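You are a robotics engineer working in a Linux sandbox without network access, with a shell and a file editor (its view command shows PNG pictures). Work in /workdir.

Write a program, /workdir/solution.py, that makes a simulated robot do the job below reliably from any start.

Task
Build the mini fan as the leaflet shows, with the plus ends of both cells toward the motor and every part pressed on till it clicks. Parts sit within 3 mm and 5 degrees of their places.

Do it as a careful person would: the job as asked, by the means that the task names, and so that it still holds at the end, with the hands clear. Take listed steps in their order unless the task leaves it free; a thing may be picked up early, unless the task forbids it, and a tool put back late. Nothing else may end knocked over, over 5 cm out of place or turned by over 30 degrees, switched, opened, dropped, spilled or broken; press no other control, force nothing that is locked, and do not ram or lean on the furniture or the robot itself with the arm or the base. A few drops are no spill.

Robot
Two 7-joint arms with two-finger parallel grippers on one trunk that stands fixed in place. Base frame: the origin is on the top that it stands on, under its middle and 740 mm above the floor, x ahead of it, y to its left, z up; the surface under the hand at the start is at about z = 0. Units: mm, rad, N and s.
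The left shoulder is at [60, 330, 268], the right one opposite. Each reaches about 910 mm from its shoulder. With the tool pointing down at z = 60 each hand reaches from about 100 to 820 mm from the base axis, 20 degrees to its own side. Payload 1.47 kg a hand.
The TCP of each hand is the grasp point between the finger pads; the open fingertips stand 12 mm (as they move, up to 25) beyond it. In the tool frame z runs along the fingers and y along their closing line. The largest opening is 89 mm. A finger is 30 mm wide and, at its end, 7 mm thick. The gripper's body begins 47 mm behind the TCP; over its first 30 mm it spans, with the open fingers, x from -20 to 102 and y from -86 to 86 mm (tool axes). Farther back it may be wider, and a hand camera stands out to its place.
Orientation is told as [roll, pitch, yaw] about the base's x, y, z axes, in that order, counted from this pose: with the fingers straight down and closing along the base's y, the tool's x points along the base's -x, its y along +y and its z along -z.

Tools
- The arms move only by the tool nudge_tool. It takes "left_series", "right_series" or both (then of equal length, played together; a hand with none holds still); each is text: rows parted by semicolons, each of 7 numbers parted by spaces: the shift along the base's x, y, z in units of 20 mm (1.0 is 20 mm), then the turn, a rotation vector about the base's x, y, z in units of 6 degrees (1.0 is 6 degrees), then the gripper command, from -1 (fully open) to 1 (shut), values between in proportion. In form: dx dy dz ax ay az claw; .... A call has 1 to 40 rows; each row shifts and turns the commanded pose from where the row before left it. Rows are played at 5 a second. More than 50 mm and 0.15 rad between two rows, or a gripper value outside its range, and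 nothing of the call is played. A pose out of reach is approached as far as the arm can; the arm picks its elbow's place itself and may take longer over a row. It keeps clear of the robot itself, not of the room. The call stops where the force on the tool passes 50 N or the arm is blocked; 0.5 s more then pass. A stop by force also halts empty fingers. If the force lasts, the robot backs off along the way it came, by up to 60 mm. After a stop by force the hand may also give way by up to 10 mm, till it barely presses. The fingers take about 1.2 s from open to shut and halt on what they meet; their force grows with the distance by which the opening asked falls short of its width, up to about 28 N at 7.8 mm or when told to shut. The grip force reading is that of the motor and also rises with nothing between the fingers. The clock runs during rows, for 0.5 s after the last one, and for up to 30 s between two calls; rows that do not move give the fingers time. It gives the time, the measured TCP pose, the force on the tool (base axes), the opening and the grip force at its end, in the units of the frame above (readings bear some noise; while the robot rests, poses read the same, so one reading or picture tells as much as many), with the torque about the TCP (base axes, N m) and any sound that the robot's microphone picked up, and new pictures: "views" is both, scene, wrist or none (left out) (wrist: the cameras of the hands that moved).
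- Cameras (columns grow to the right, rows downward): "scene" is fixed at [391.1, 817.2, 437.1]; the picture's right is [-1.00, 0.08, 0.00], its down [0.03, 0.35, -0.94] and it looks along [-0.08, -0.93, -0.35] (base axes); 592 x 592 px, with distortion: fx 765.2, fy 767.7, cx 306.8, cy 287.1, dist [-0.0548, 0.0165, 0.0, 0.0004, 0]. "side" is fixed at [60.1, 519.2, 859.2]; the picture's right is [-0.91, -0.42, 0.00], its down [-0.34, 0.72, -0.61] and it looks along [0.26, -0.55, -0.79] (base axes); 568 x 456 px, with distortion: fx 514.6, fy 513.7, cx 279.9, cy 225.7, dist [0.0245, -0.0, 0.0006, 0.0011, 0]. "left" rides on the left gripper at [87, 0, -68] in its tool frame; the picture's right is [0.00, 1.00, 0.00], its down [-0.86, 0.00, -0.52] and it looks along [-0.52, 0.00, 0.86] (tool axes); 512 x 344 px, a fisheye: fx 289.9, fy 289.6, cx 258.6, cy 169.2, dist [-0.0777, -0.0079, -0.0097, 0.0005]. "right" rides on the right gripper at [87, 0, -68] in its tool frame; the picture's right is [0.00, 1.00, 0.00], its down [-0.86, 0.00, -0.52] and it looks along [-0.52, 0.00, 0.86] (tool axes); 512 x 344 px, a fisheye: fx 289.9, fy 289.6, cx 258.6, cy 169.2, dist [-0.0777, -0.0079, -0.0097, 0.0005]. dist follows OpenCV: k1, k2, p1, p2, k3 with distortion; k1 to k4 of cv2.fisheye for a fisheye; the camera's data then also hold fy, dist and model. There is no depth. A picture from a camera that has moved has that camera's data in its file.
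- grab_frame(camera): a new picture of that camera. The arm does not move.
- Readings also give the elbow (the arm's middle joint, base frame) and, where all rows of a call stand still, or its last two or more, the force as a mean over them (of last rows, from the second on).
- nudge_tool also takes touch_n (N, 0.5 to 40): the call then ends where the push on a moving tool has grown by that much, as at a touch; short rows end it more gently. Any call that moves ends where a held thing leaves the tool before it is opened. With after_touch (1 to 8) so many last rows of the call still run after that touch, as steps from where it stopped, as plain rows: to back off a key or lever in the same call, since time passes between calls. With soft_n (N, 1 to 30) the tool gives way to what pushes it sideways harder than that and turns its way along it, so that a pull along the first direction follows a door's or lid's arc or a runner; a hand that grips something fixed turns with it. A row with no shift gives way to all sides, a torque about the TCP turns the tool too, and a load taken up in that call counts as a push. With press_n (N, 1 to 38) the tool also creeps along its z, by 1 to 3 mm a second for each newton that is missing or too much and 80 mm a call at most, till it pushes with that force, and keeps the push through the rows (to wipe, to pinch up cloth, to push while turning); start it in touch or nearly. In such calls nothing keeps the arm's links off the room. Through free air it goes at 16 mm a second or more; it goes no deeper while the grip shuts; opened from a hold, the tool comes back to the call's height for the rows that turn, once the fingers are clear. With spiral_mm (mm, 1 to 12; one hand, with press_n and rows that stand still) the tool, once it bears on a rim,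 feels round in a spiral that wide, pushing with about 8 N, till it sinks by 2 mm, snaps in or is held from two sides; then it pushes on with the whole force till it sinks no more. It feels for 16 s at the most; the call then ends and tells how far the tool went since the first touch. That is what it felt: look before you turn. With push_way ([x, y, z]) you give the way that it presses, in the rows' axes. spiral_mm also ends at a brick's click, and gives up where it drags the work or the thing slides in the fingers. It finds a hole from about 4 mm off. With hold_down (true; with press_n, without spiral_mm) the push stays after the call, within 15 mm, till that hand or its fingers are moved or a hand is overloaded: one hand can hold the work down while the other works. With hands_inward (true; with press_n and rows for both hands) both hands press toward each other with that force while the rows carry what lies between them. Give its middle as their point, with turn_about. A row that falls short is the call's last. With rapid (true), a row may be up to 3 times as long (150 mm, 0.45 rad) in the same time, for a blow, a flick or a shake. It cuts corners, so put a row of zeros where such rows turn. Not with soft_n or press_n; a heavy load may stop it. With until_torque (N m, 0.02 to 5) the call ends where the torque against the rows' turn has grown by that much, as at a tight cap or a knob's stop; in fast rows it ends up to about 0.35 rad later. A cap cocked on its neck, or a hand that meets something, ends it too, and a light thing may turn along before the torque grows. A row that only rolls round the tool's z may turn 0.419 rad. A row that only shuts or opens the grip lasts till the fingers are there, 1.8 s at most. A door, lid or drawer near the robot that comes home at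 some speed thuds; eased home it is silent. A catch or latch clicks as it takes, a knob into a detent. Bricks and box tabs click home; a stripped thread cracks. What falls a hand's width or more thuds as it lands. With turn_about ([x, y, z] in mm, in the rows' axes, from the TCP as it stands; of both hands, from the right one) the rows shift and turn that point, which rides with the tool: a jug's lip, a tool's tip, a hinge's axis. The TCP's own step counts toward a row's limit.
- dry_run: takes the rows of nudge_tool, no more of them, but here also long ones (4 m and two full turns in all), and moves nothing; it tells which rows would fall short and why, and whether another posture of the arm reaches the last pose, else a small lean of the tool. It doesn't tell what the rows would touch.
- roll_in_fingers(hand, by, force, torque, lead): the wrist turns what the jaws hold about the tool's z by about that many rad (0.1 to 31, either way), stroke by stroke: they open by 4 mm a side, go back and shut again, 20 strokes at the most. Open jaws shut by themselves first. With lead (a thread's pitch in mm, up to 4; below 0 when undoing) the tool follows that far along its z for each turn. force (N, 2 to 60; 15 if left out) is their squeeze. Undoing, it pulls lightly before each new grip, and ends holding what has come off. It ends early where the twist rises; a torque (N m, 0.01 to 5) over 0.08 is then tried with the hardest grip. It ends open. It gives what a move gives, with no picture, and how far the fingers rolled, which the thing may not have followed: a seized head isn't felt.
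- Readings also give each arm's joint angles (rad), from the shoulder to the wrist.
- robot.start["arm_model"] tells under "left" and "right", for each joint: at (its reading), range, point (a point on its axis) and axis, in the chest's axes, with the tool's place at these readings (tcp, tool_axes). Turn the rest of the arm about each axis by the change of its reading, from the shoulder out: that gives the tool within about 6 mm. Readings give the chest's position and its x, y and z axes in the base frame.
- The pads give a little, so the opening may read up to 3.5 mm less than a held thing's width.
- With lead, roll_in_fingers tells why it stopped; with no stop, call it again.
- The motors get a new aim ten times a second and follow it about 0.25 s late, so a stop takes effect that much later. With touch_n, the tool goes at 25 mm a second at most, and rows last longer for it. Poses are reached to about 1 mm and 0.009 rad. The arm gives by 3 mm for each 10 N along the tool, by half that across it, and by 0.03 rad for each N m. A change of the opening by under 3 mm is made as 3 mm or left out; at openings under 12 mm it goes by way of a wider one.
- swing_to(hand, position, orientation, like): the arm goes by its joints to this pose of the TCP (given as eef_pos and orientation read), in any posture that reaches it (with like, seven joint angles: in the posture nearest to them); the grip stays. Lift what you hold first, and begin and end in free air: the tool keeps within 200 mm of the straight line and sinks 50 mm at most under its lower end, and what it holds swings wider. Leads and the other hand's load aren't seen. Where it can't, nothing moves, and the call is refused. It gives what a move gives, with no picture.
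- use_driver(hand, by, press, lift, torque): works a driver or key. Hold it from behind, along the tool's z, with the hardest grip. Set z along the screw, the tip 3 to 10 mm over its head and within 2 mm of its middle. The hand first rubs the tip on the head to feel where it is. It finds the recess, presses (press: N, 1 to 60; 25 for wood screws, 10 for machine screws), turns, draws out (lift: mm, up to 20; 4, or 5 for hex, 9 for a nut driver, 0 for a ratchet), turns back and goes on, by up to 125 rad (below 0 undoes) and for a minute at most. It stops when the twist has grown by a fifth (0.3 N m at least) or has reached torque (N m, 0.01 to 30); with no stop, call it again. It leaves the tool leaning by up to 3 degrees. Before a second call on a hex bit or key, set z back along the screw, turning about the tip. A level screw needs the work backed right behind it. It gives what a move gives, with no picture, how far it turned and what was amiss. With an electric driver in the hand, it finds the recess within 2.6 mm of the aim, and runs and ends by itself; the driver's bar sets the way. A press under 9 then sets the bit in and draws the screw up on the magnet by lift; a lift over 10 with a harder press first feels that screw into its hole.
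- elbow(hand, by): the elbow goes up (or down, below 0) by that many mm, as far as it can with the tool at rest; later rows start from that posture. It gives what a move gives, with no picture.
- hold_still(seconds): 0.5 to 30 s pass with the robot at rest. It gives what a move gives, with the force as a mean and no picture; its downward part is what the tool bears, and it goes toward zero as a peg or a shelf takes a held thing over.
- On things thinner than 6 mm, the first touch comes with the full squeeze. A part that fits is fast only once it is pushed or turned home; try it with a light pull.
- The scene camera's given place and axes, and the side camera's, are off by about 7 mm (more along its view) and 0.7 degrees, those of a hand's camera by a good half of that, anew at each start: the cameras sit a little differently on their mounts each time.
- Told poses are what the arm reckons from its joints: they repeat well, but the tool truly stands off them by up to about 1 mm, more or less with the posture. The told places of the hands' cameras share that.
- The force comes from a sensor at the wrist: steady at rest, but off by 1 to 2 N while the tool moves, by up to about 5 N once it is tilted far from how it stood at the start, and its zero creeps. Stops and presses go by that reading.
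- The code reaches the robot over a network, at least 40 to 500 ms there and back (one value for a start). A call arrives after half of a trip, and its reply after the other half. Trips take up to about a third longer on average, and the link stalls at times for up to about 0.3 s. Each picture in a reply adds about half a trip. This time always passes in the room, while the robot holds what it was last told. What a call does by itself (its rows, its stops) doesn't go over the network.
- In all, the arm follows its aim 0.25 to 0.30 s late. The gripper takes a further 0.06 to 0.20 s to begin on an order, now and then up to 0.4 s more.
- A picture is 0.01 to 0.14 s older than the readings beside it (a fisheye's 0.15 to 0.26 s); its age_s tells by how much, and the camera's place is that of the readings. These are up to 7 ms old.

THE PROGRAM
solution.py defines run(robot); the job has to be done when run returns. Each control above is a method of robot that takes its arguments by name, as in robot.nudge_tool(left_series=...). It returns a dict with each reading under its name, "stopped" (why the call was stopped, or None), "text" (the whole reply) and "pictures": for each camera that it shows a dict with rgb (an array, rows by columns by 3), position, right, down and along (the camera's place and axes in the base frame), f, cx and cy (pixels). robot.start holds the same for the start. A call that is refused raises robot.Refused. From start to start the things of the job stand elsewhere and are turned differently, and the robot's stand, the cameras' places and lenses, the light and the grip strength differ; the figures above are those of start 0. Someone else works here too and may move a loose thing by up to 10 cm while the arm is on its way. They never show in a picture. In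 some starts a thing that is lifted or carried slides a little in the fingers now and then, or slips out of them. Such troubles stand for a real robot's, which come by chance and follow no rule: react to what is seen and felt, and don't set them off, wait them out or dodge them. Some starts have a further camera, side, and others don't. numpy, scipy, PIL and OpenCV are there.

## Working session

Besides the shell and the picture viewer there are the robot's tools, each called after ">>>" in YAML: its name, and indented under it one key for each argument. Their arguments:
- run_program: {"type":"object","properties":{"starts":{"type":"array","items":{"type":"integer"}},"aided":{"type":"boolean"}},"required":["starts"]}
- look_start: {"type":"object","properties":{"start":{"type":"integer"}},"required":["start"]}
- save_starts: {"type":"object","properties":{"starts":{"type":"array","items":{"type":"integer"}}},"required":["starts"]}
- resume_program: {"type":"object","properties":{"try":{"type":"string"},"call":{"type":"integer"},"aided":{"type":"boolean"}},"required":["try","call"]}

Start 0 reads:
time_s: 0.0
left_eef_pos: [475.0, 326.5, 281.7]
left_orientation: [0.0, 0.0, 0.002]
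left_contact_force: [0.0, 0.0, 0.0]
left_ft_torque: [0.0, 0.0, 0.0]
left_opening: 88.7
left_grasp_force: 0.0
left_joint angles: [-1.374, 1.161, 2.073, 2.014, -0.97, 1.801, -2.321]
left_elbow: [155.8, 575.0, 408.0]
right_eef_pos: [494.2, -113.6, 266.5]
right_orientation: [0.0, 0.0, 0.0]
right_contact_force: [0.0, 0.0, 0.0]
right_ft_torque: [0.0, 0.0, 0.0]
right_opening: 88.7
right_grasp_force: 0.1
right_joint angles: [0.274, 0.028, 0.19, 1.897, -0.005, 1.216, -2.676]
right_elbow: [115.0, -304.0, 559.0]
chest position: [-0.0, -0.1, 268.0]
chest axes: [[1.0, 0.0004, 0.0], [-0.0004, 1.0, 0.0], [0.0, 0.0, 1.0]]
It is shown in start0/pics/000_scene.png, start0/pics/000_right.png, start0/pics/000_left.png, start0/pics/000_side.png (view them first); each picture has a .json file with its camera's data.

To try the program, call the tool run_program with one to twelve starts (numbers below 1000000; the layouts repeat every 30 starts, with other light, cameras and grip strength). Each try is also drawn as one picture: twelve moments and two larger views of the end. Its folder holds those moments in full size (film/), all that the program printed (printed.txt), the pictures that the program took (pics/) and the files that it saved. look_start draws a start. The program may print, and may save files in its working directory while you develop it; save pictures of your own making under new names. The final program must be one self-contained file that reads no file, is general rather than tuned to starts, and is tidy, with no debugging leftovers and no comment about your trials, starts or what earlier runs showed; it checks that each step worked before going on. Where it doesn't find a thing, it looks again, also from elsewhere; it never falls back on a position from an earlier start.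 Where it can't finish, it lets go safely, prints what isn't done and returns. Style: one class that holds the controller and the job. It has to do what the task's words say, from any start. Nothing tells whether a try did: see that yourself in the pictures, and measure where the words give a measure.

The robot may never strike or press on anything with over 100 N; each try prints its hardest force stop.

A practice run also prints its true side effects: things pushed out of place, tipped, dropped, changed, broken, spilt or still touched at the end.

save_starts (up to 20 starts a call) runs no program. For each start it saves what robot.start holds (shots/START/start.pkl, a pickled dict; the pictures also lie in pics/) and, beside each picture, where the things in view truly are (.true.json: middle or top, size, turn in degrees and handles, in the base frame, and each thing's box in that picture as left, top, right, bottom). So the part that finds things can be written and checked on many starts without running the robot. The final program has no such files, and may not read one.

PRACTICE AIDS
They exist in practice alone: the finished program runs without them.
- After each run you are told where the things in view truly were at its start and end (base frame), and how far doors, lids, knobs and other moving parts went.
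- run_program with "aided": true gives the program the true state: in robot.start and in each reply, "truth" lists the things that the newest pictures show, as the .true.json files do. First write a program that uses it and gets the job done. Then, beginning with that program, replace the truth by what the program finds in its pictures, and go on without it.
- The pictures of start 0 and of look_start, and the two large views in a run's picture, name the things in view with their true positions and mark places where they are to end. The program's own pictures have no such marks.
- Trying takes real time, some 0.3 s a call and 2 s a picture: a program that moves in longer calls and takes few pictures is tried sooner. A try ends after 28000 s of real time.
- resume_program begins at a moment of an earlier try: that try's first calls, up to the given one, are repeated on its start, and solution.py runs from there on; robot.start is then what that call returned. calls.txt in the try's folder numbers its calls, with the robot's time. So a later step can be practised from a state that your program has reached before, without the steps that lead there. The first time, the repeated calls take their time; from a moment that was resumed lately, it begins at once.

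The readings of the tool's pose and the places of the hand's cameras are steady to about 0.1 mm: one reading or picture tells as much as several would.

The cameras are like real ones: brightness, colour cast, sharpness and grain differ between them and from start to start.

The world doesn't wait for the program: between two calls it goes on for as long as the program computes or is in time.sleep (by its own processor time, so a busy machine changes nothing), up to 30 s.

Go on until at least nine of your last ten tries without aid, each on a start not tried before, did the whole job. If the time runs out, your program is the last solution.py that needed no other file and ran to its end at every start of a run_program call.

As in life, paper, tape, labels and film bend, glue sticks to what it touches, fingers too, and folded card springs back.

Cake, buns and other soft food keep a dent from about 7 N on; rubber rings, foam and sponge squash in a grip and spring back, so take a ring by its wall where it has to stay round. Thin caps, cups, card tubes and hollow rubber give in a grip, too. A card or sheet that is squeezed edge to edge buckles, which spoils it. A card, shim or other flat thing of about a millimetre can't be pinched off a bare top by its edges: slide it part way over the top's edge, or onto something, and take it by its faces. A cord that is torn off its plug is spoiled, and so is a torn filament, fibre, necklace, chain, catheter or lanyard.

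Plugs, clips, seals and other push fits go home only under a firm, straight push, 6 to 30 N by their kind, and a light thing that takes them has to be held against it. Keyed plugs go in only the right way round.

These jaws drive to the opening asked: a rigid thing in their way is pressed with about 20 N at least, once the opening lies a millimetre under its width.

```bash
cd /workdir; ls -laR . | head -50; cat start0/pics/*.json; nproc; free -g; python3 -V; pip list 2>/dev/null
```

```text
.:
total 16
drwxr-xr-x  4 agent agent 4096 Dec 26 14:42 .
drwxr-xr-x 22 root  root  4096 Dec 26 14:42 ..
drwxr-xr-x  2 agent agent 4096 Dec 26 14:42 pics
drwxr-xr-x  3 agent agent 4096 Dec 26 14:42 start0

./pics:
total 8
drwxr-xr-x 2 agent agent 4096 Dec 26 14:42 .
drwxr-xr-x 4 agent agent 4096 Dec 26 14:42 ..

./start0:
total 12
drwxr-xr-x 3 agent agent 4096 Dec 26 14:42 .
drwxr-xr-x 4 agent agent 4096 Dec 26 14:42 ..
drwxr-xr-x 2 agent agent 4096 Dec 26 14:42 pics

./start0/pics:
total 1400
drwxr-xr-x 2 agent agent   4096 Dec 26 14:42 .
drwxr-xr-x 3 agent agent   4096 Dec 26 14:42 ..
-rw-r--r-- 1 agent agent    267 Jan  1  1970 000_left.json
-rw-r--r-- 1 agent agent 204491 Jan  1  1970 000_left.png
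-rw-r--r-- 1 agent agent    272 Jan  1  1970 000_right.json
-rw-r--r-- 1 agent agent 243039 Jan  1  1970 000_right.png
-rw-r--r-- 1 agent agent    269 Jan  1  1970 000_scene.json
-rw-r--r-- 1 agent agent 542560 Jan  1  1970 000_scene.png
-rw-r--r-- 1 agent agent    269 Jan  1  1970 000_side.json
-rw-r--r-- 1 agent agent 410255 Jan  1  1970 000_side.png
{"position": [387.6, 327.2, 349.4], "right": [0.0004, 1.0, -0.0016], "down": [0.856, 0.0004, 0.517], "along": [0.517, -0.0016, -0.856], "f": 289.9, "cx": 258.6, "cy": 169.2, "fy": 289.6, "dist": [-0.0777, -0.0079, -0.0097, 0.0005], "model": "fisheye", "age_s": 0.172}{"position": [407.6, -114.2, 334.3], "right": [0.0013, 1.0, -0.002], "down": [0.8556, -0.0001, 0.5177], "along": [0.5177, -0.0024, -0.8556], "f": 289.9, "cx": 258.6, "cy": 169.2, "fy": 289.6, "dist": [-0.0777, -0.0079, -0.0097, 0.0005], "model": "fisheye", "age_s": 0.205}{"position": [391.1, 817.2, 437.1], "right": [-0.9967, 0.0818, 0.0], "down": [0.0283, 0.3455, -0.938], "along": [-0.0767, -0.9348, -0.3467], "f": 765.2, "cx": 306.8, "cy": 287.1, "fy": 767.7, "dist": [-0.0548, 0.0165, 0.0, 0.0004, 0], "model": "radial", "age_s": 0.122}{"position": [60.1, 519.2, 859.2], "right": [-0.9057, -0.424, 0.0], "down": [-0.3362, 0.7181, -0.6094], "along": [0.2584, -0.5519, -0.7929], "f": 514.6, "cx": 279.9, "cy": 225.7, "fy": 513.7, "dist": [0.0245, -0.0, 0.0006, 0.0011, 0], "model": "radial", "age_s": 0.112}2
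               total        used        free      shared  buff/cache   available
Mem:               3           0           3           0           0           3
Swap:              0           0           0
Python 3.13.15
```

View /workdir/start0/pics/000_scene.png

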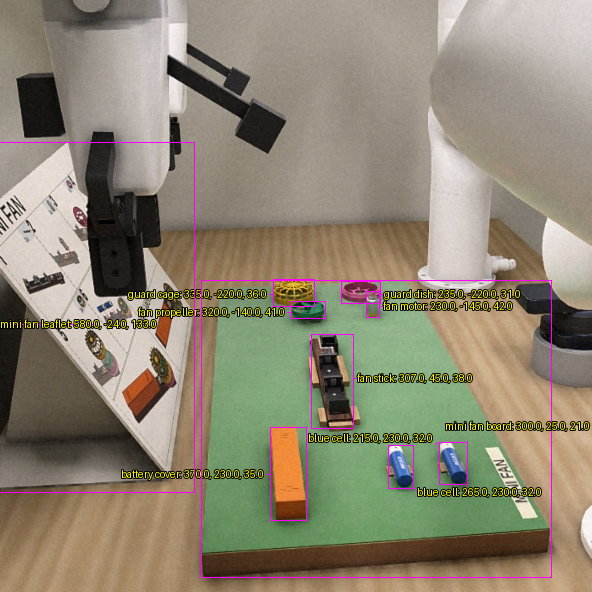

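View /workdir/start0/pics/000_right.png

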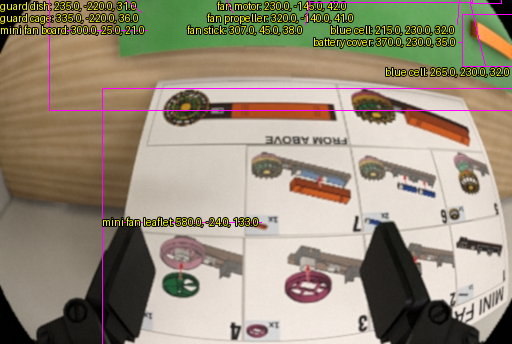

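View /workdir/start0/pics/000_left.png

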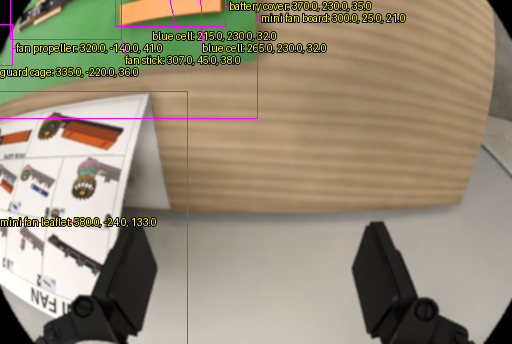

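View /workdir/start0/pics/000_side.png

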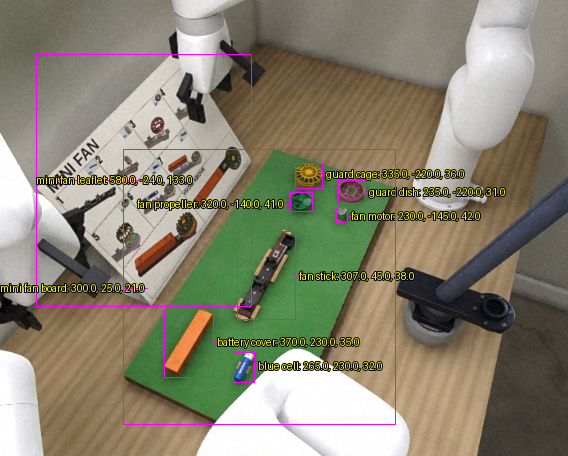

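>>> save_starts:
  starts: [0,1,2,3,4,5,6,7,8,9,10,11,12,13,14,15,16,17,18,19]

```text
shots/0: start.pkl, pics/000_scene.true.json, pics/000_right.true.json, pics/000_left.true.json, pics/000_side.true.json
shots/1: start.pkl, pics/000_scene.true.json, pics/000_right.true.json, pics/000_left.true.json, pics/000_side.true.json
shots/2: start.pkl, pics/000_scene.true.json, pics/000_right.true.json, pics/000_left.true.json, pics/000_side.true.json
shots/3: start.pkl, pics/000_scene.true.json, pics/000_right.true.json, pics/000_left.true.json, pics/000_side.true.json
shots/4: start.pkl, pics/000_scene.true.json, pics/000_right.true.json, pics/000_left.true.json, pics/000_side.true.json
shots/5: start.pkl, pics/000_scene.true.json, pics/000_right.true.json, pics/000_left.true.json, pics/000_side.true.json
shots/6: start.pkl, pics/000_scene.true.json, pics/000_right.true.json, pics/000_left.true.json, pics/000_side.true.json
shots/7: start.pkl, pics/000_scene.true.json, pics/000_right.true.json, pics/000_left.true.json, pics/000_side.true.json
shots/8: start.pkl, pics/000_scene.true.json, pics/000_right.true.json, pics/000_left.true.json, pics/000_side.true.json
shots/9: start.pkl, pics/000_scene.true.json, pics/000_right.true.json, pics/000_left.true.json, pics/000_side.true.json
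shots/10: start.pkl, pics/000_scene.true.json, pics/000_right.true.json, pics/000_left.true.json, pics/000_side.true.json
shots/11: start.pkl, pics/000_scene.true.json, pics/000_right.true.json, pics/000_left.true.json, pics/000_side.true.json
shots/12: start.pkl, pics/000_scene.true.json, pics/000_right.true.json, pics/000_left.true.json, pics/000_side.true.json
shots/13: start.pkl, pics/000_scene.true.json, pics/000_right.true.json, pics/000_left.true.json, pics/000_side.true.json
shots/14: start.pkl, pics/000_scene.true.json, pics/000_right.true.json, pics/000_left.true.json, pics/000_side.true.json
shots/15: start.pkl, pics/000_scene.true.json, pics/000_right.true.json, pics/000_left.true.json, pics/000_side.true.json
shots/16: start.pkl, pics/000_scene.true.json, pics/000_right.true.json, pics/000_left.true.json, pics/000_side.true.json
shots/17: start.pkl, pics/000_scene.true.json, pics/000_right.true.json, pics/000_left.true.json, pics/000_side.true.json
shots/18: start.pkl, pics/000_scene.true.json, pics/000_right.true.json, pics/000_left.true.json, pics/000_side.true.json
shots/19: start.pkl, pics/000_scene.true.json, pics/000_right.true.json, pics/000_left.true.json, pics/000_side.true.json
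```

```bash
cd /workdir; ls -R shots | head -30; cat shots/0/pics/*scene*.true.json; python3 -c "
import cv2, scipy, numpy; print(cv2.__version__, scipy.__version__, numpy.__version__)
import pickle
d=pickle.load(open('shots/0/start.pkl','rb'))
for k,v in d.items():
    if k!='pictures': print(k,':',v)
for k,v in d['pictures'].items():
    print(k,{a:b for a,b in v.items() if a!='rgb'})
"
```

```text
shots:
0
1
10
11
12
13
14
15
16
17
18
19
2
3
4
5
6
7
8
9

shots/0:
pics
start.pkl

shots/0/pics:
000_left.json
000_left.png
000_left.true.json
{"time_s": 0.0, "things": [{"name": "fan motor", "centre": [230.0, -145.0, 42.0], "size": [20.0, 15.0, 34.0], "yaw": -90.0, "tilt": 0, "foot_top_z": [25.0, 59.0], "box": [366, 291, 379, 317]}, {"name": "guard dish", "centre": [235.0, -220.0, 31.0], "size": [58.0, 58.0, 12.0], "yaw": -90.0, "tilt": 0, "foot_top_z": [25.0, 37.0], "box": [341, 281, 380, 303]}, {"name": "fan propeller", "centre": [320.0, -140.0, 41.0], "size": [46.0, 46.0, 11.0], "yaw": -90.0, "tilt": 0, "foot_top_z": [35.0, 46.0], "box": [291, 301, 325, 318]}, {"name": "guard cage", "centre": [335.0, -220.0, 36.0], "size": [59.0, 59.0, 22.0], "yaw": -90.0, "tilt": 0, "foot_top_z": [25.0, 47.0], "box": [273, 279, 314, 306]}, {"name": "blue cell", "centre": [215.0, 230.0, 32.0], "size": [50.0, 14.0, 14.0], "yaw": -90.0, "tilt": 2, "foot_top_z": [25.0, 39.0], "box": [439, 442, 467, 484]}, {"name": "blue cell", "centre": [265.0, 230.0, 32.0], "size": [50.0, 14.0, 14.0], "yaw": -90.0, "tilt": 2, "foot_top_z": [25.0, 39.0], "box": [388, 445, 413, 488]}, {"name": "battery cover", "centre": [370.0, 230.0, 35.0], "size": [118.0, 26.0, 20.0], "yaw": -90.0, "tilt": 0, "foot_top_z": [25.0, 45.0], "box": [270, 427, 306, 520]}, {"name": "mini fan leaflet", "centre": [580.0, -24.0, 133.0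], "size": [420.0, 193.0, 265.0], "yaw": -90.0, "tilt": 0, "foot_top_z": [0.0, 265.0], "box": [-4, 142, 194, 492]}, {"name": "fan stick", "centre": [307.0, 45.0, 38.0], "size": [200.0, 31.0, 26.0], "yaw": -90.0, "tilt": 0, "foot_top_z": [25.0, 51.0], "box": [311, 334, 353, 428]}, {"name": "mini fan board", "centre": [300.0, 25.0, 21.0], "size": [600.0, 290.0, 41.0], "yaw": -90.0, "tilt": 0, "foot_top_z": [0.0, 41.0], "box": [201, 280, 551, 577]}]}4.12.0 1.16.1 2.3.5
stopped : None
text : time_s: 0.0
left_eef_pos: [475.0, 326.5, 281.7]
left_orientation: [0.0, 0.0, 0.002]
left_contact_force: [0.0, 0.0, 0.0]
left_ft_torque: [0.0, 0.0, 0.0]
left_opening: 88.7
left_grasp_force: 0.0
left_joint angles: [-1.374, 1.161, 2.073, 2.014, -0.97, 1.801, -2.321]
left_elbow: [155.8, 575.0, 408.0]
right_eef_pos: [494.2, -113.6, 266.5]
right_orientation: [0.0, 0.0, 0.0]
right_contact_force: [0.0, 0.0, 0.0]
right_ft_torque: [0.0, 0.0, 0.0]
right_opening: 88.7
right_grasp_force: 0.1
right_joint angles: [0.274, 0.028, 0.19, 1.897, -0.005, 1.216, -2.676]
right_elbow: [115.0, -304.0, 559.0]
chest position: [-0.0, -0.1, 268.0]
chest axes: [[1.0, 0.0004, 0.0], [-0.0004, 1.0, 0.0], [0.0, 0.0, 1.0]]
time_s : 0.0
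left_eef_pos : [475.0, 326.5, 281.7]
left_orientation : [0.0, 0.0, 0.002]
left_contact_force : [0.0, 0.0, 0.0]
left_ft_torque : [0.0, 0.0, 0.0]
left_opening : 88.7
left_grasp_force : 0.0
left_joint angles : [-1.374, 1.161, 2.073, 2.014, -0.97, 1.801, -2.321]
left_elbow : [155.8, 575.0, 408.0]
right_eef_pos : [494.2, -113.6, 266.5]
right_orientation : [0.0, 0.0, 0.0]
right_contact_force : [0.0, 0.0, 0.0]
right_ft_torque : [0.0, 0.0, 0.0]
right_opening : 88.7
right_grasp_force : 0.1
right_joint angles : [0.274, 0.028, 0.19, 1.897, -0.005, 1.216, -2.676]
right_elbow : [115.0, -304.0, 559.0]
chest position : [-0.0, -0.1, 268.0]
chest axes : [[1.0, 0.0004, 0.0], [-0.0004, 1.0, 0.0], [0.0, 0.0, 1.0]]
arm_model : {'left': {'at': [-1.37288, 1.16064, 2.07328, 2.01481, -0.97128, 1.80083, -2.32059], 'range': [[-3.05433, 3.05433], [-2.02458, 2.05949], [-3.05433, 3.05433], [-0.05236, 3.15905], [-3.05433, 3.05433], [-1.65806, 3.10669], [-3.05433, 3.05433]], 'point': [[60.0, 330.0, 0.0], [60.0, 330.0, 0.0], [112.8, 593.5, 116.9], [156.0, 574.5, 140.0], [423.5, 381.6, 260.6], [423.5, 381.6, 260.6], [475.3, 326.1, 163.5]], 'axis': [[0.0, 0.0, -1.0], [-0.9805, 0.1967, 0.0], [-0.1804, -0.8992, -0.3987], [0.5409, 0.2479, -0.8038], [-0.6644, 0.7119, -0.2275], [0.7311, 0.6823, 0.0003], [0.0002, -0.0006, 1.0]], 'slides': [False, False, False, False, False, False, False], 'tcp': [475.3, 326.2, 13.7], 'tool_axes': [[-1.0, -0.0011, 0.0002], [-0.0011, 1.0, 0.0006], [-0.0002, 0.0006, -1.0]]}, 'right': {'at': [0.27332, 0.0281, 0.19076, 1.8977, -0.00559, 1.21562, -2.67594], 'range': [[-3.05433, 3.05433], [-2.02458, 2.05949], [-3.05433, 3.05433], [-0.05236, 3.15905], [-3.05433, 3.05433], [-1.65806, 3.10669], [-3.05433, 3.05433]], 'point': [[60.0, -330.0, 0.0], [60.0, -330.0, 0.0], [67.9, -327.8, 292.9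], [114.8, -304.3, 291.5], [426.0, -148.3, 245.3], [426.0, -148.3, 245.3], [494.0, -114.1, 148.4]], 'axis': [[0.0, 0.0, 1.0], [-0.2699, 0.9629, 0.0], [0.027, 0.0076, 0.9996], [-0.4475, 0.8942, 0.0053], [0.8379, 0.4214, -0.347], [-0.4493, 0.8934, 0.0], [0.0007, 0.0004, -1.0]], 'slides': [False, False, False, False, False, False, False], 'tcp': [494.1, -114.0, -1.4], 'tool_axes': [[-1.0, -0.0003, -0.0007], [-0.0003, 1.0, 0.0004], [0.0007, 0.0004, -1.0]]}}
scene {'position': array([391.1, 817.2, 437.1]), 'right': array([-0.9967,  0.0818,  0.    ]), 'down': array([ 0.0283,  0.3455, -0.938 ]), 'along': array([-0.0767, -0.9348, -0.3467]), 'f': 765.2, 'cx': 306.8, 'cy': 287.1, 'fy': 767.7, 'dist': array([-0.0548,  0.0165,  0.    ,  0.0004,  0.    ]), 'model': 'radial', 'age_s': 0.122}
right {'position': array([ 407.6, -114.2,  334.3]), 'right': array([ 0.0013,  1.    , -0.002 ]), 'down': array([ 8.556e-01, -1.000e-04,  5.177e-01]), 'along': array([ 0.5177, -0.0024, -0.8556]), 'f': 289.9, 'cx': 258.6, 'cy': 169.2, 'fy': 289.6, 'dist': array([-0.0777, -0.0079, -0.0097,  0.0005]), 'model': 'fisheye', 'age_s': 0.205}
left {'position': array([387.6, 327.2, 349.4]), 'right': array([ 4.0e-04,  1.0e+00, -1.6e-03]), 'down': array([8.56e-01, 4.00e-04, 5.17e-01]), 'along': array([ 0.517 , -0.0016, -0.856 ]), 'f': 289.9, 'cx': 258.6, 'cy': 169.2, 'fy': 289.6, 'dist': array([-0.0777, -0.0079, -0.0097,  0.0005]), 'model': 'fisheye', 'age_s': 0.172}
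side {'position': array([ 60.1, 519.2, 859.2]), 'right': array([-0.9057, -0.424 ,  0.    ]), 'down': array([-0.3362,  0.7181, -0.6094]), 'along': array([ 0.2584, -0.5519, -0.7929]), 'f': 514.6, 'cx': 279.9, 'cy': 225.7, 'fy': 513.7, 'dist': array([ 0.0245, -0.    ,  0.0006,  0.0011,  0.    ]), 'model': 'radial', 'age_s': 0.112}
```

>>> save_starts:
  starts: [20,21,22,23,24,25,26,27,28,29,30,31,32,33,34,35,36,37,38,39]

```text
shots/20: start.pkl, pics/000_scene.true.json, pics/000_right.true.json, pics/000_left.true.json, pics/000_side.true.json
shots/21: start.pkl, pics/000_scene.true.json, pics/000_right.true.json, pics/000_left.true.json, pics/000_side.true.json
shots/22: start.pkl, pics/000_scene.true.json, pics/000_right.true.json, pics/000_left.true.json, pics/000_side.true.json
shots/23: start.pkl, pics/000_scene.true.json, pics/000_right.true.json, pics/000_left.true.json, pics/000_side.true.json
shots/24: start.pkl, pics/000_scene.true.json, pics/000_right.true.json, pics/000_left.true.json, pics/000_side.true.json
shots/25: start.pkl, pics/000_scene.true.json, pics/000_right.true.json, pics/000_left.true.json, pics/000_side.true.json
shots/26: start.pkl, pics/000_scene.true.json, pics/000_right.true.json, pics/000_left.true.json, pics/000_side.true.json
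shots/27: start.pkl, pics/000_scene.true.json, pics/000_right.true.json, pics/000_left.true.json, pics/000_side.true.json
shots/28: start.pkl, pics/000_scene.true.json, pics/000_right.true.json, pics/000_left.true.json, pics/000_side.true.json
shots/29: start.pkl, pics/000_scene.true.json, pics/000_right.true.json, pics/000_left.true.json, pics/000_side.true.json
shots/30: start.pkl, pics/000_scene.true.json, pics/000_right.true.json, pics/000_left.true.json, pics/000_side.true.json
shots/31: start.pkl, pics/000_scene.true.json, pics/000_right.true.json, pics/000_left.true.json, pics/000_side.true.json
shots/32: start.pkl, pics/000_scene.true.json, pics/000_right.true.json, pics/000_left.true.json, pics/000_side.true.json
shots/33: start.pkl, pics/000_scene.true.json, pics/000_right.true.json, pics/000_left.true.json, pics/000_side.true.json
shots/34: start.pkl, pics/000_scene.true.json, pics/000_right.true.json, pics/000_left.true.json, pics/000_side.true.json
shots/35: start.pkl, pics/000_scene.true.json, pics/000_right.true.json, pics/000_left.true.json, pics/000_side.true.json
shots/36: start.pkl, pics/000_scene.true.json, pics/000_right.true.json, pics/000_left.true.json, pics/000_side.true.json
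shots/37: start.pkl, pics/000_scene.true.json, pics/000_right.true.json, pics/000_left.true.json, pics/000_side.true.json
shots/38: start.pkl, pics/000_scene.true.json, pics/000_right.true.json, pics/000_left.true.json, pics/000_side.true.json
shots/39: start.pkl, pics/000_scene.true.json, pics/000_right.true.json, pics/000_left.true.json, pics/000_side.true.json
```

```bash
cd /workdir; cat > show_truth.py <<'E'
import json,glob,pickle
for s in range(40):
    th={}
    for f in glob.glob(f'shots/{s}/pics/*.true.json'):
        for t in json.load(open(f))['things']:
            th[(t['name'],tuple(t['centre']))]=t
    d=pickle.load(open(f'shots/{s}/start.pkl','rb'))
    print(s,list(d['pictures']),d['left_eef_pos'],d['right_eef_pos'], d['pictures']['scene']['position'], d['pictures']['scene']['rgb'].shape, d['pictures']['left']['rgb'].shape,d['pictures']['left']['f'])
    if s<12 or s in(30,31):
      for k in sorted(th):
        t=th[k]; print('    ',t['name'],t['centre'],t['size'],t['yaw'],t['tilt'],t['foot_top_z'])
E
python3 show_truth.py
```

```text
0 ['scene', 'right', 'left', 'side'] [475.0, 326.5, 281.7] [494.2, -113.6, 266.5] [391.1 817.2 437.1] (592, 592, 3) (344, 512, 3) 289.9
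     battery cover [370.0, 230.0, 35.0] [118.0, 26.0, 20.0] -90.0 0 [25.0, 45.0]
     blue cell [215.0, 230.0, 32.0] [50.0, 14.0, 14.0] -90.0 2 [25.0, 39.0]
     blue cell [265.0, 230.0, 32.0] [50.0, 14.0, 14.0] -90.0 2 [25.0, 39.0]
     fan motor [230.0, -145.0, 42.0] [20.0, 15.0, 34.0] -90.0 0 [25.0, 59.0]
     fan propeller [320.0, -140.0, 41.0] [46.0, 46.0, 11.0] -90.0 0 [35.0, 46.0]
     fan stick [307.0, 45.0, 38.0] [200.0, 31.0, 26.0] -90.0 0 [25.0, 51.0]
     guard cage [335.0, -220.0, 36.0] [59.0, 59.0, 22.0] -90.0 0 [25.0, 47.0]
     guard dish [235.0, -220.0, 31.0] [58.0, 58.0, 12.0] -90.0 0 [25.0, 37.0]
     mini fan board [300.0, 25.0, 21.0] [600.0, 290.0, 41.0] -90.0 0 [0.0, 41.0]
     mini fan leaflet [580.0, -24.0, 133.0] [420.0, 193.0, 265.0] -90.0 0 [0.0, 265.0]
1 ['scene', 'right', 'left', 'side'] [380.0, 264.2, 317.0] [378.6, -100.0, 329.8] [ 85.5 764.3 412.6] (592, 592, 3) (344, 512, 3) 289.9
     battery cover [420.0, 230.0, 35.0] [118.0, 26.0, 20.0] -90.0 0 [25.0, 45.0]
     blue cell [265.0, 230.0, 32.0] [50.0, 14.0, 14.0] -90.0 2 [25.0, 39.0]
     blue cell [315.0, 230.0, 32.0] [50.0, 14.0, 14.0] -90.0 2 [25.0, 39.0]
     fan motor [280.0, -145.0, 42.0] [20.0, 15.0, 34.0] -90.0 0 [25.0, 59.0]
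     fan propeller [370.0, -140.0, 41.0] [46.0, 46.0, 11.0] -90.0 0 [35.0, 46.0]
     fan stick [357.0, 45.0, 38.0] [200.0, 31.0, 26.0] -90.0 0 [25.0, 51.0]
     guard cage [385.0, -220.0, 36.0] [59.0, 59.0, 22.0] -90.0 0 [25.0, 47.0]
     guard dish [285.0, -220.0, 31.0] [58.0, 58.0, 12.0] -90.0 0 [25.0, 37.0]
     mini fan board [350.0, 25.0, 21.0] [600.0, 290.0, 41.0] -90.0 0 [0.0, 41.0]
     mini fan leaflet [629.0, -9.0, 133.0] [420.0, 193.0, 265.0] -90.0 0 [0.0, 265.0]
2 ['scene', 'right', 'left', 'side'] [403.5, 226.4, 273.7] [505.7, -90.9, 269.5] [ 54.  722.4 482.7] (592, 592, 3) (344, 512, 3) 289.9
     battery cover [420.0, 230.0, 35.0] [118.0, 26.0, 20.0] -90.0 0 [25.0, 45.0]
     blue cell [265.0, 230.0, 32.0] [50.0, 14.0, 14.0] -90.0 2 [25.0, 39.0]
     blue cell [315.0, 230.0, 32.0] [50.0, 14.0, 14.0] -90.0 2 [25.0, 39.0]
     fan motor [280.0, -145.0, 42.0] [20.0, 15.0, 34.0] -90.0 0 [25.0, 59.0]
     fan propeller [370.0, -140.0, 41.0] [46.0, 46.0, 11.0] -90.0 0 [35.0, 46.0]
     fan stick [357.0, 45.0, 38.0] [200.0, 31.0, 26.0] -90.0 0 [25.0, 51.0]
     guard cage [385.0, -220.0, 36.0] [59.0, 59.0, 22.0] -90.0 0 [25.0, 47.0]
     guard dish [285.0, -220.0, 31.0] [58.0, 58.0, 12.0] -90.0 0 [25.0, 37.0]
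     mini fan board [350.0, 25.0, 21.0] [600.0, 290.0, 41.0] -90.0 0 [0.0, 41.0]
     mini fan leaflet [623.0, 23.0, 133.0] [420.0, 193.0, 265.0] -87.0 0 [0.0, 265.0]
3 ['scene', 'right', 'left', 'side'] [392.9, 460.5, 289.5] [533.4, -21.6, 285.6] [-132.2 1224.9  414.4] (592, 592, 3) (344, 512, 3) 289.9
     battery cover [420.0, 330.0, 35.0] [118.0, 26.0, 20.0] -90.0 0 [25.0, 45.0]
     blue cell [265.0, 330.0, 32.0] [50.0, 14.0, 14.0] -90.0 2 [25.0, 39.0]
     blue cell [315.0, 330.0, 32.0] [50.0, 14.0, 14.0] -90.0 2 [25.0, 39.0]
     fan motor [280.0, -45.0, 42.0] [20.0, 15.0, 34.0] -90.0 0 [25.0, 59.0]
     fan propeller [370.0, -40.0, 41.0] [46.0, 46.0, 11.0] -90.0 0 [35.0, 46.0]
     fan stick [357.0, 145.0, 38.0] [200.0, 31.0, 26.0] -90.0 0 [25.0, 51.0]
     guard cage [385.0, -120.0, 36.0] [59.0, 59.0, 22.0] -90.0 0 [25.0, 47.0]
     guard dish [285.0, -120.0, 31.0] [58.0, 58.0, 12.0] -90.0 0 [25.0, 37.0]
     mini fan board [350.0, 125.0, 21.0] [600.0, 290.0, 41.0] -90.0 0 [0.0, 41.0]
     mini fan leaflet [626.0, 144.0, 133.0] [420.0, 193.0, 265.0] -86.0 0 [0.0, 265.0]
4 ['scene', 'right', 'left', 'side'] [368.0, 133.7, 370.5] [404.3, -225.5, 269.7] [544.8 649.  519.1] (592, 592, 3) (344, 512, 3) 289.9
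     battery cover [370.0, 180.0, 35.0] [118.0, 26.0, 20.0] -90.0 0 [25.0, 45.0]
     blue cell [215.0, 180.0, 32.0] [50.0, 14.0, 14.0] -90.0 2 [25.0, 39.0]
     blue cell [265.0, 180.0, 32.0] [50.0, 14.0, 14.0] -90.0 2 [25.0, 39.0]
     fan motor [230.0, -195.0, 42.0] [20.0, 15.0, 34.0] -90.0 0 [25.0, 59.0]
     fan propeller [320.0, -190.0, 41.0] [46.0, 46.0, 11.0] -90.0 0 [35.0, 46.0]
     fan stick [308.0, -5.0, 38.0] [200.0, 31.0, 26.0] -90.0 0 [25.0, 51.0]
     guard cage [335.0, -270.0, 36.0] [59.0, 59.0, 22.0] -90.0 0 [25.0, 47.0]
     guard dish [235.0, -270.0, 31.0] [58.0, 58.0, 12.0] -90.0 0 [25.0, 37.0]
     mini fan board [300.0, -25.0, 21.0] [600.0, 290.0, 41.0] -90.0 0 [0.0, 41.0]
     mini fan leaflet [568.0, -94.0, 133.0] [420.0, 193.0, 265.0] -87.0 0 [0.0, 265.0]
5 ['scene', 'right', 'left', 'side'] [370.4, 127.3, 314.6] [421.5, -191.0, 304.5] [175.  732.1 376.6] (592, 592, 3) (344, 512, 3) 289.9
     battery cover [420.0, 180.0, 35.0] [118.0, 26.0, 20.0] -90.0 0 [25.0, 45.0]
     blue cell [265.0, 180.0, 32.0] [50.0, 14.0, 14.0] -90.0 2 [25.0, 39.0]
     blue cell [315.0, 180.0, 32.0] [50.0, 14.0, 14.0] -90.0 2 [25.0, 39.0]
     fan motor [280.0, -195.0, 42.0] [20.0, 15.0, 34.0] -90.0 0 [25.0, 59.0]
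     fan propeller [370.0, -190.0, 41.0] [46.0, 46.0, 11.0] -90.0 0 [35.0, 46.0]
     fan stick [358.0, -5.0, 38.0] [200.0, 31.0, 26.0] -90.0 0 [25.0, 51.0]
     guard cage [385.0, -270.0, 36.0] [59.0, 59.0, 22.0] -90.0 0 [25.0, 47.0]
     guard dish [285.0, -270.0, 31.0] [58.0, 58.0, 12.0] -90.0 0 [25.0, 37.0]
     mini fan board [350.0, -25.0, 21.0] [600.0, 290.0, 41.0] -90.0 0 [0.0, 41.0]
     mini fan leaflet [626.0, -18.0, 133.0] [420.0, 193.0, 265.0] -90.0 0 [0.0, 265.0]
6 ['scene', 'right', 'left', 'side'] [412.9, 209.1, 295.6] [369.5, -129.6, 357.4] [132.8 643.2 669.5] (592, 592, 3) (344, 512, 3) 289.9
     battery cover [420.0, 230.0, 35.0] [118.0, 26.0, 20.0] -90.0 0 [25.0, 45.0]
     blue cell [265.0, 230.0, 32.0] [50.0, 14.0, 14.0] -90.0 2 [25.0, 39.0]
     blue cell [315.0, 230.0, 32.0] [50.0, 14.0, 14.0] -90.0 2 [25.0, 39.0]
     fan motor [280.0, -145.0, 42.0] [20.0, 15.0, 34.0] -90.0 0 [25.0, 59.0]
     fan propeller [370.0, -140.0, 41.0] [46.0, 46.0, 11.0] -90.0 0 [35.0, 46.0]
     fan stick [357.0, 45.0, 38.0] [200.0, 31.0, 26.0] -90.0 0 [25.0, 51.0]
     guard cage [385.0, -220.0, 36.0] [59.0, 59.0, 22.0] -90.0 0 [25.0, 47.0]
     guard dish [285.0, -220.0, 31.0] [58.0, 58.0, 12.0] -90.0 0 [25.0, 37.0]
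     mini fan board [350.0, 25.0, 21.0] [600.0, 290.0, 41.0] -90.0 0 [0.0, 41.0]
     mini fan leaflet [615.0, 11.0, 133.0] [420.0, 193.0, 265.0] -92.0 0 [0.0, 265.0]
7 ['scene', 'right', 'left', 'side'] [396.1, 240.2, 321.5] [374.1, -115.9, 308.1] [242.1 748.2 509.8] (592, 592, 3) (344, 512, 3) 289.9
     battery cover [420.0, 230.0, 35.0] [118.0, 26.0, 20.0] -90.0 0 [25.0, 45.0]
     blue cell [265.0, 230.0, 32.0] [50.0, 14.0, 14.0] -90.0 2 [25.0, 39.0]
     blue cell [315.0, 230.0, 32.0] [50.0, 14.0, 14.0] -90.0 2 [25.0, 39.0]
     fan motor [280.0, -145.0, 42.0] [20.0, 15.0, 34.0] -90.0 0 [25.0, 59.0]
     fan propeller [370.0, -140.0, 41.0] [46.0, 46.0, 11.0] -90.0 0 [35.0, 46.0]
     fan stick [357.0, 45.0, 38.0] [200.0, 31.0, 26.0] -90.0 0 [25.0, 51.0]
     guard cage [385.0, -220.0, 36.0] [59.0, 59.0, 22.0] -90.0 0 [25.0, 47.0]
     guard dish [285.0, -220.0, 31.0] [58.0, 58.0, 12.0] -90.0 0 [25.0, 37.0]
     mini fan board [350.0, 25.0, 21.0] [600.0, 290.0, 41.0] -90.0 0 [0.0, 41.0]
     mini fan leaflet [630.0, 54.0, 133.0] [420.0, 193.0, 265.0] -88.0 0 [0.0, 265.0]
8 ['scene', 'right', 'left', 'side'] [469.5, 358.4, 288.6] [459.4, -57.2, 344.1] [480.8 833.8 408.8] (592, 592, 3) (344, 512, 3) 289.9
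     battery cover [370.0, 280.0, 35.0] [118.0, 26.0, 20.0] -90.0 0 [25.0, 45.0]
     blue cell [215.0, 280.0, 32.0] [50.0, 14.0, 14.0] -90.0 2 [25.0, 39.0]
     blue cell [265.0, 280.0, 32.0] [50.0, 14.0, 14.0] -90.0 2 [25.0, 39.0]
     fan motor [230.0, -95.0, 42.0] [20.0, 15.0, 34.0] -90.0 0 [25.0, 59.0]
     fan propeller [320.0, -90.0, 41.0] [46.0, 46.0, 11.0] -90.0 0 [35.0, 46.0]
     fan stick [307.0, 95.0, 38.0] [200.0, 31.0, 26.0] -90.0 0 [25.0, 51.0]
     guard cage [335.0, -170.0, 36.0] [59.0, 59.0, 22.0] -90.0 0 [25.0, 47.0]
     guard dish [235.0, -170.0, 31.0] [58.0, 58.0, 12.0] -90.0 0 [25.0, 37.0]
     mini fan board [300.0, 75.0, 21.0] [600.0, 290.0, 41.0] -90.0 0 [0.0, 41.0]
     mini fan leaflet [581.0, 119.0, 133.0] [420.0, 193.0, 265.0] -90.0 0 [0.0, 265.0]
9 ['scene', 'right', 'left', 'side'] [349.3, 177.6, 354.7] [367.2, -135.6, 367.3] [-13.2 770.3 378.2] (592, 592, 3) (344, 512, 3) 289.9
     battery cover [420.0, 230.0, 35.0] [118.0, 26.0, 20.0] -90.0 0 [25.0, 45.0]
     blue cell [265.0, 230.0, 32.0] [50.0, 14.0, 14.0] -90.0 2 [25.0, 39.0]
     blue cell [315.0, 230.0, 32.0] [50.0, 14.0, 14.0] -90.0 2 [25.0, 39.0]
     fan motor [280.0, -145.0, 42.0] [20.0, 15.0, 34.0] -90.0 0 [25.0, 59.0]
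     fan propeller [370.0, -140.0, 41.0] [46.0, 46.0, 11.0] -90.0 0 [35.0, 46.0]
     fan stick [357.0, 45.0, 38.0] [200.0, 31.0, 26.0] -90.0 0 [25.0, 51.0]
     guard cage [385.0, -220.0, 36.0] [59.0, 59.0, 22.0] -90.0 0 [25.0, 47.0]
     guard dish [285.0, -220.0, 31.0] [58.0, 58.0, 12.0] -90.0 0 [25.0, 37.0]
     mini fan board [350.0, 25.0, 21.0] [600.0, 290.0, 41.0] -90.0 0 [0.0, 41.0]
     mini fan leaflet [628.0, 94.0, 133.0] [420.0, 193.0, 265.0] -91.0 0 [0.0, 265.0]
10 ['scene', 'right', 'left', 'side'] [418.9, 197.6, 299.9] [355.1, -164.6, 365.2] [102.3 706.9 454.1] (592, 592, 3) (344, 512, 3) 289.9
     battery cover [420.0, 180.0, 35.0] [118.0, 26.0, 20.0] -90.0 0 [25.0, 45.0]
     blue cell [265.0, 180.0, 32.0] [50.0, 14.0, 14.0] -90.0 2 [25.0, 39.0]
     blue cell [315.0, 180.0, 32.0] [50.0, 14.0, 14.0] -90.0 2 [25.0, 39.0]
     fan motor [280.0, -195.0, 42.0] [20.0, 15.0, 34.0] -90.0 0 [25.0, 59.0]
     fan propeller [370.0, -190.0, 41.0] [46.0, 46.0, 11.0] -90.0 0 [35.0, 46.0]
     fan stick [357.0, -5.0, 38.0] [200.0, 31.0, 26.0] -90.0 0 [25.0, 51.0]
     guard cage [385.0, -270.0, 36.0] [59.0, 59.0, 22.0] -90.0 0 [25.0, 47.0]
     guard dish [285.0, -270.0, 31.0] [58.0, 58.0, 12.0] -90.0 0 [25.0, 37.0]
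     mini fan board [350.0, -25.0, 21.0] [600.0, 290.0, 41.0] -90.0 0 [0.0, 41.0]
     mini fan leaflet [618.0, -61.0, 133.0] [420.0, 193.0, 265.0] -88.0 0 [0.0, 265.0]
11 ['scene', 'right', 'left', 'side'] [382.9, 259.7, 286.0] [376.8, -107.2, 369.7] [ 40.8 756.  381. ] (592, 592, 3) (344, 512, 3) 289.9
     battery cover [420.0, 230.0, 35.0] [118.0, 26.0, 20.0] -90.0 0 [25.0, 45.0]
     blue cell [265.0, 230.0, 32.0] [50.0, 14.0, 14.0] -90.0 2 [25.0, 39.0]
     blue cell [315.0, 230.0, 32.0] [50.0, 14.0, 14.0] -90.0 2 [25.0, 39.0]
     fan motor [280.0, -145.0, 42.0] [20.0, 15.0, 34.0] -90.0 0 [25.0, 59.0]
     fan propeller [370.0, -140.0, 41.0] [46.0, 46.0, 11.0] -90.0 0 [35.0, 46.0]
     fan stick [357.0, 45.0, 38.0] [200.0, 31.0, 26.0] -90.0 0 [25.0, 51.0]
     guard cage [385.0, -220.0, 36.0] [59.0, 59.0, 22.0] -90.0 0 [25.0, 47.0]
     guard dish [285.0, -220.0, 31.0] [58.0, 58.0, 12.0] -90.0 0 [25.0, 37.0]
     mini fan board [350.0, 25.0, 21.0] [600.0, 290.0, 41.0] -90.0 0 [0.0, 41.0]
     mini fan leaflet [613.0, 21.0, 133.0] [420.0, 193.0, 265.0] -91.0 0 [0.0, 265.0]
12 ['scene', 'right', 'left', 'side'] [374.7, 272.3, 303.0] [372.3, -121.0, 344.0] [107.8 795.  347.4] (592, 592, 3) (344, 512, 3) 289.9
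13 ['scene', 'right', 'left', 'side'] [384.3, 257.3, 310.9] [376.9, -105.4, 309.8] [ 84.1 772.  396.1] (592, 592, 3) (344, 512, 3) 289.9
14 ['scene', 'right', 'left', 'side'] [412.8, 210.3, 309.5] [378.2, -102.1, 343.2] [175.1 793.9 327.2] (592, 592, 3) (344, 512, 3) 289.9
15 ['scene', 'right', 'left', 'side'] [375.4, 270.4, 296.6] [461.9, -24.7, 329.9] [ 42.9 806.4 427.7] (592, 592, 3) (344, 512, 3) 289.9
16 ['scene', 'right', 'left', 'side'] [329.0, 210.9, 369.5] [377.7, -105.5, 300.9] [ 95.  767.8 433.9] (592, 592, 3) (344, 512, 3) 289.9
17 ['scene', 'right', 'left', 'side'] [385.2, 256.5, 284.9] [450.8, -104.7, 283.1] [244.9 812.6 338.1] (592, 592, 3) (344, 512, 3) 289.9
18 ['scene', 'right', 'left', 'side'] [347.0, 183.3, 346.2] [383.3, -82.4, 354.1] [ 17.4 713.3 499. ] (592, 592, 3) (344, 512, 3) 289.9
19 ['scene', 'right', 'left', 'side'] [355.0, 165.1, 348.0] [378.6, -102.7, 319.2] [ 64.2 761.9 392.7] (592, 592, 3) (344, 512, 3) 289.9
20 ['scene', 'right', 'left', 'side'] [409.1, 217.3, 276.0] [445.5, -126.1, 289.6] [ 54.9 758.5 376.2] (592, 592, 3) (344, 512, 3) 289.9
21 ['scene', 'right', 'left', 'side'] [413.6, 408.7, 302.0] [462.6, -9.3, 357.7] [169.3 858.9 519.2] (592, 592, 3) (344, 512, 3) 289.9
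22 ['scene', 'right', 'left', 'side'] [396.5, 238.8, 280.3] [373.6, -116.7, 321.2] [ -1.5 751.  357. ] (592, 592, 3) (344, 512, 3) 289.9
23 ['scene', 'right', 'left', 'side'] [431.7, 295.3, 263.9] [456.3, -80.7, 264.5] [127.6 777.8 428.5] (592, 592, 3) (344, 512, 3) 289.9
24 ['scene', 'right', 'left', 'side'] [415.2, 412.8, 346.9] [462.3, -18.8, 274.4] [ -85.9 1197.6  427.6] (592, 592, 3) (344, 512, 3) 289.9
25 ['scene', 'right', 'left', 'side'] [387.6, 55.9, 285.9] [398.8, -234.7, 285.5] [-92.  -15.7 783.5] (592, 592, 3) (344, 512, 3) 289.9
26 ['scene', 'right', 'left', 'side'] [413.4, 209.4, 282.3] [378.5, -101.4, 329.0] [122.4 780.5 410.3] (592, 592, 3) (344, 512, 3) 289.9
27 ['scene', 'right', 'left', 'side'] [352.8, 170.1, 359.4] [371.2, -125.8, 310.3] [178.9 739.  521.8] (592, 592, 3) (344, 512, 3) 289.9
28 ['scene', 'right', 'left', 'side'] [371.0, 278.2, 309.1] [460.7, -44.3, 362.8] [137.7 794.4 483.1] (592, 592, 3) (344, 512, 3) 289.9
29 ['scene', 'right', 'left', 'side'] [389.4, 250.7, 372.1] [384.1, -75.1, 341.3] [ 23.4 725.8 443.1] (592, 592, 3) (344, 512, 3) 289.9
30 ['scene', 'right', 'left', 'side'] [394.9, 240.7, 289.1] [384.7, -72.0, 367.2] [ 329.4 1117.1  545.3] (592, 592, 3) (344, 512, 3) 289.9
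     battery cover [370.0, 230.0, 35.0] [118.0, 26.0, 20.0] -90.0 0 [25.0, 45.0]
     blue cell [215.0, 230.0, 32.0] [50.0, 14.0, 14.0] -90.0 2 [25.0, 39.0]
     blue cell [265.0, 230.0, 32.0] [50.0, 14.0, 14.0] -90.0 2 [25.0, 39.0]
     fan motor [230.0, -145.0, 42.0] [20.0, 15.0, 34.0] -90.0 0 [25.0, 59.0]
     fan propeller [320.0, -140.0, 41.0] [46.0, 46.0, 11.0] -90.0 0 [35.0, 46.0]
     fan stick [307.0, 45.0, 38.0] [200.0, 31.0, 26.0] -90.0 0 [25.0, 51.0]
     guard cage [335.0, -220.0, 36.0] [59.0, 59.0, 22.0] -90.0 0 [25.0, 47.0]
     guard dish [235.0, -220.0, 31.0] [58.0, 58.0, 12.0] -90.0 0 [25.0, 37.0]
     mini fan board [300.0, 25.0, 21.0] [600.0, 290.0, 41.0] -90.0 0 [0.0, 41.0]
     mini fan leaflet [580.0, -24.0, 133.0] [420.0, 193.0, 265.0] -90.0 0 [0.0, 265.0]
31 ['scene', 'right', 'left', 'side'] [412.6, 209.0, 298.1] [383.3, -80.9, 326.3] [130.  738.  515.5] (592, 592, 3) (344, 512, 3) 289.9
     battery cover [420.0, 230.0, 35.0] [118.0, 26.0, 20.0] -90.0 0 [25.0, 45.0]
     blue cell [265.0, 230.0, 32.0] [50.0, 14.0, 14.0] -90.0 2 [25.0, 39.0]
     blue cell [315.0, 230.0, 32.0] [50.0, 14.0, 14.0] -90.0 2 [25.0, 39.0]
     fan motor [280.0, -145.0, 42.0] [20.0, 15.0, 34.0] -90.0 0 [25.0, 59.0]
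     fan propeller [370.0, -140.0, 41.0] [46.0, 46.0, 11.0] -90.0 0 [35.0, 46.0]
     fan stick [357.0, 45.0, 38.0] [200.0, 31.0, 26.0] -90.0 0 [25.0, 51.0]
     guard cage [385.0, -220.0, 36.0] [59.0, 59.0, 22.0] -90.0 0 [25.0, 47.0]
     guard dish [285.0, -220.0, 31.0] [58.0, 58.0, 12.0] -90.0 0 [25.0, 37.0]
     mini fan board [350.0, 25.0, 21.0] [600.0, 290.0, 41.0] -90.0 0 [0.0, 41.0]
     mini fan leaflet [629.0, -9.0, 133.0] [420.0, 193.0, 265.0] -90.0 0 [0.0, 265.0]
32 ['scene', 'right', 'left', 'side'] [379.5, 265.3, 306.9] [382.6, -83.4, 344.9] [523.1 698.5 513.5] (592, 592, 3) (344, 512, 3) 289.9
33 ['scene', 'right', 'left', 'side'] [320.3, 376.3, 363.8] [462.0, -26.7, 349.3] [520.3 829.4 435.2] (592, 592, 3) (344, 512, 3) 289.9
34 ['scene', 'right', 'left', 'side'] [363.4, 145.9, 360.1] [436.0, -154.6, 277.9] [173.3 765.1 378. ] (592, 592, 3) (344, 512, 3) 289.9
35 ['scene', 'right', 'left', 'side'] [374.4, 115.1, 366.0] [372.6, -121.2, 334.0] [145.6 704.5 459.1] (592, 592, 3) (344, 512, 3) 289.9
36 ['scene', 'right', 'left', 'side'] [404.3, 226.1, 334.3] [385.1, -72.3, 353.0] [ 86.1 741.  466.7] (592, 592, 3) (344, 512, 3) 289.9
37 ['scene', 'right', 'left', 'side'] [344.0, 186.5, 349.3] [434.4, -159.7, 294.0] [113.  784.4 317.8] (592, 592, 3) (344, 512, 3) 289.9
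38 ['scene', 'right', 'left', 'side'] [253.2, 681.0, 365.0] [462.6, -1.3, 358.2] [ -72.1 1096.8  424.3] (592, 592, 3) (344, 512, 3) 289.9
39 ['scene', 'right', 'left', 'side'] [416.0, 203.8, 276.7] [446.5, -121.3, 280.3] [122.6 778.4 482.9] (592, 592, 3) (344, 512, 3) 289.9
```

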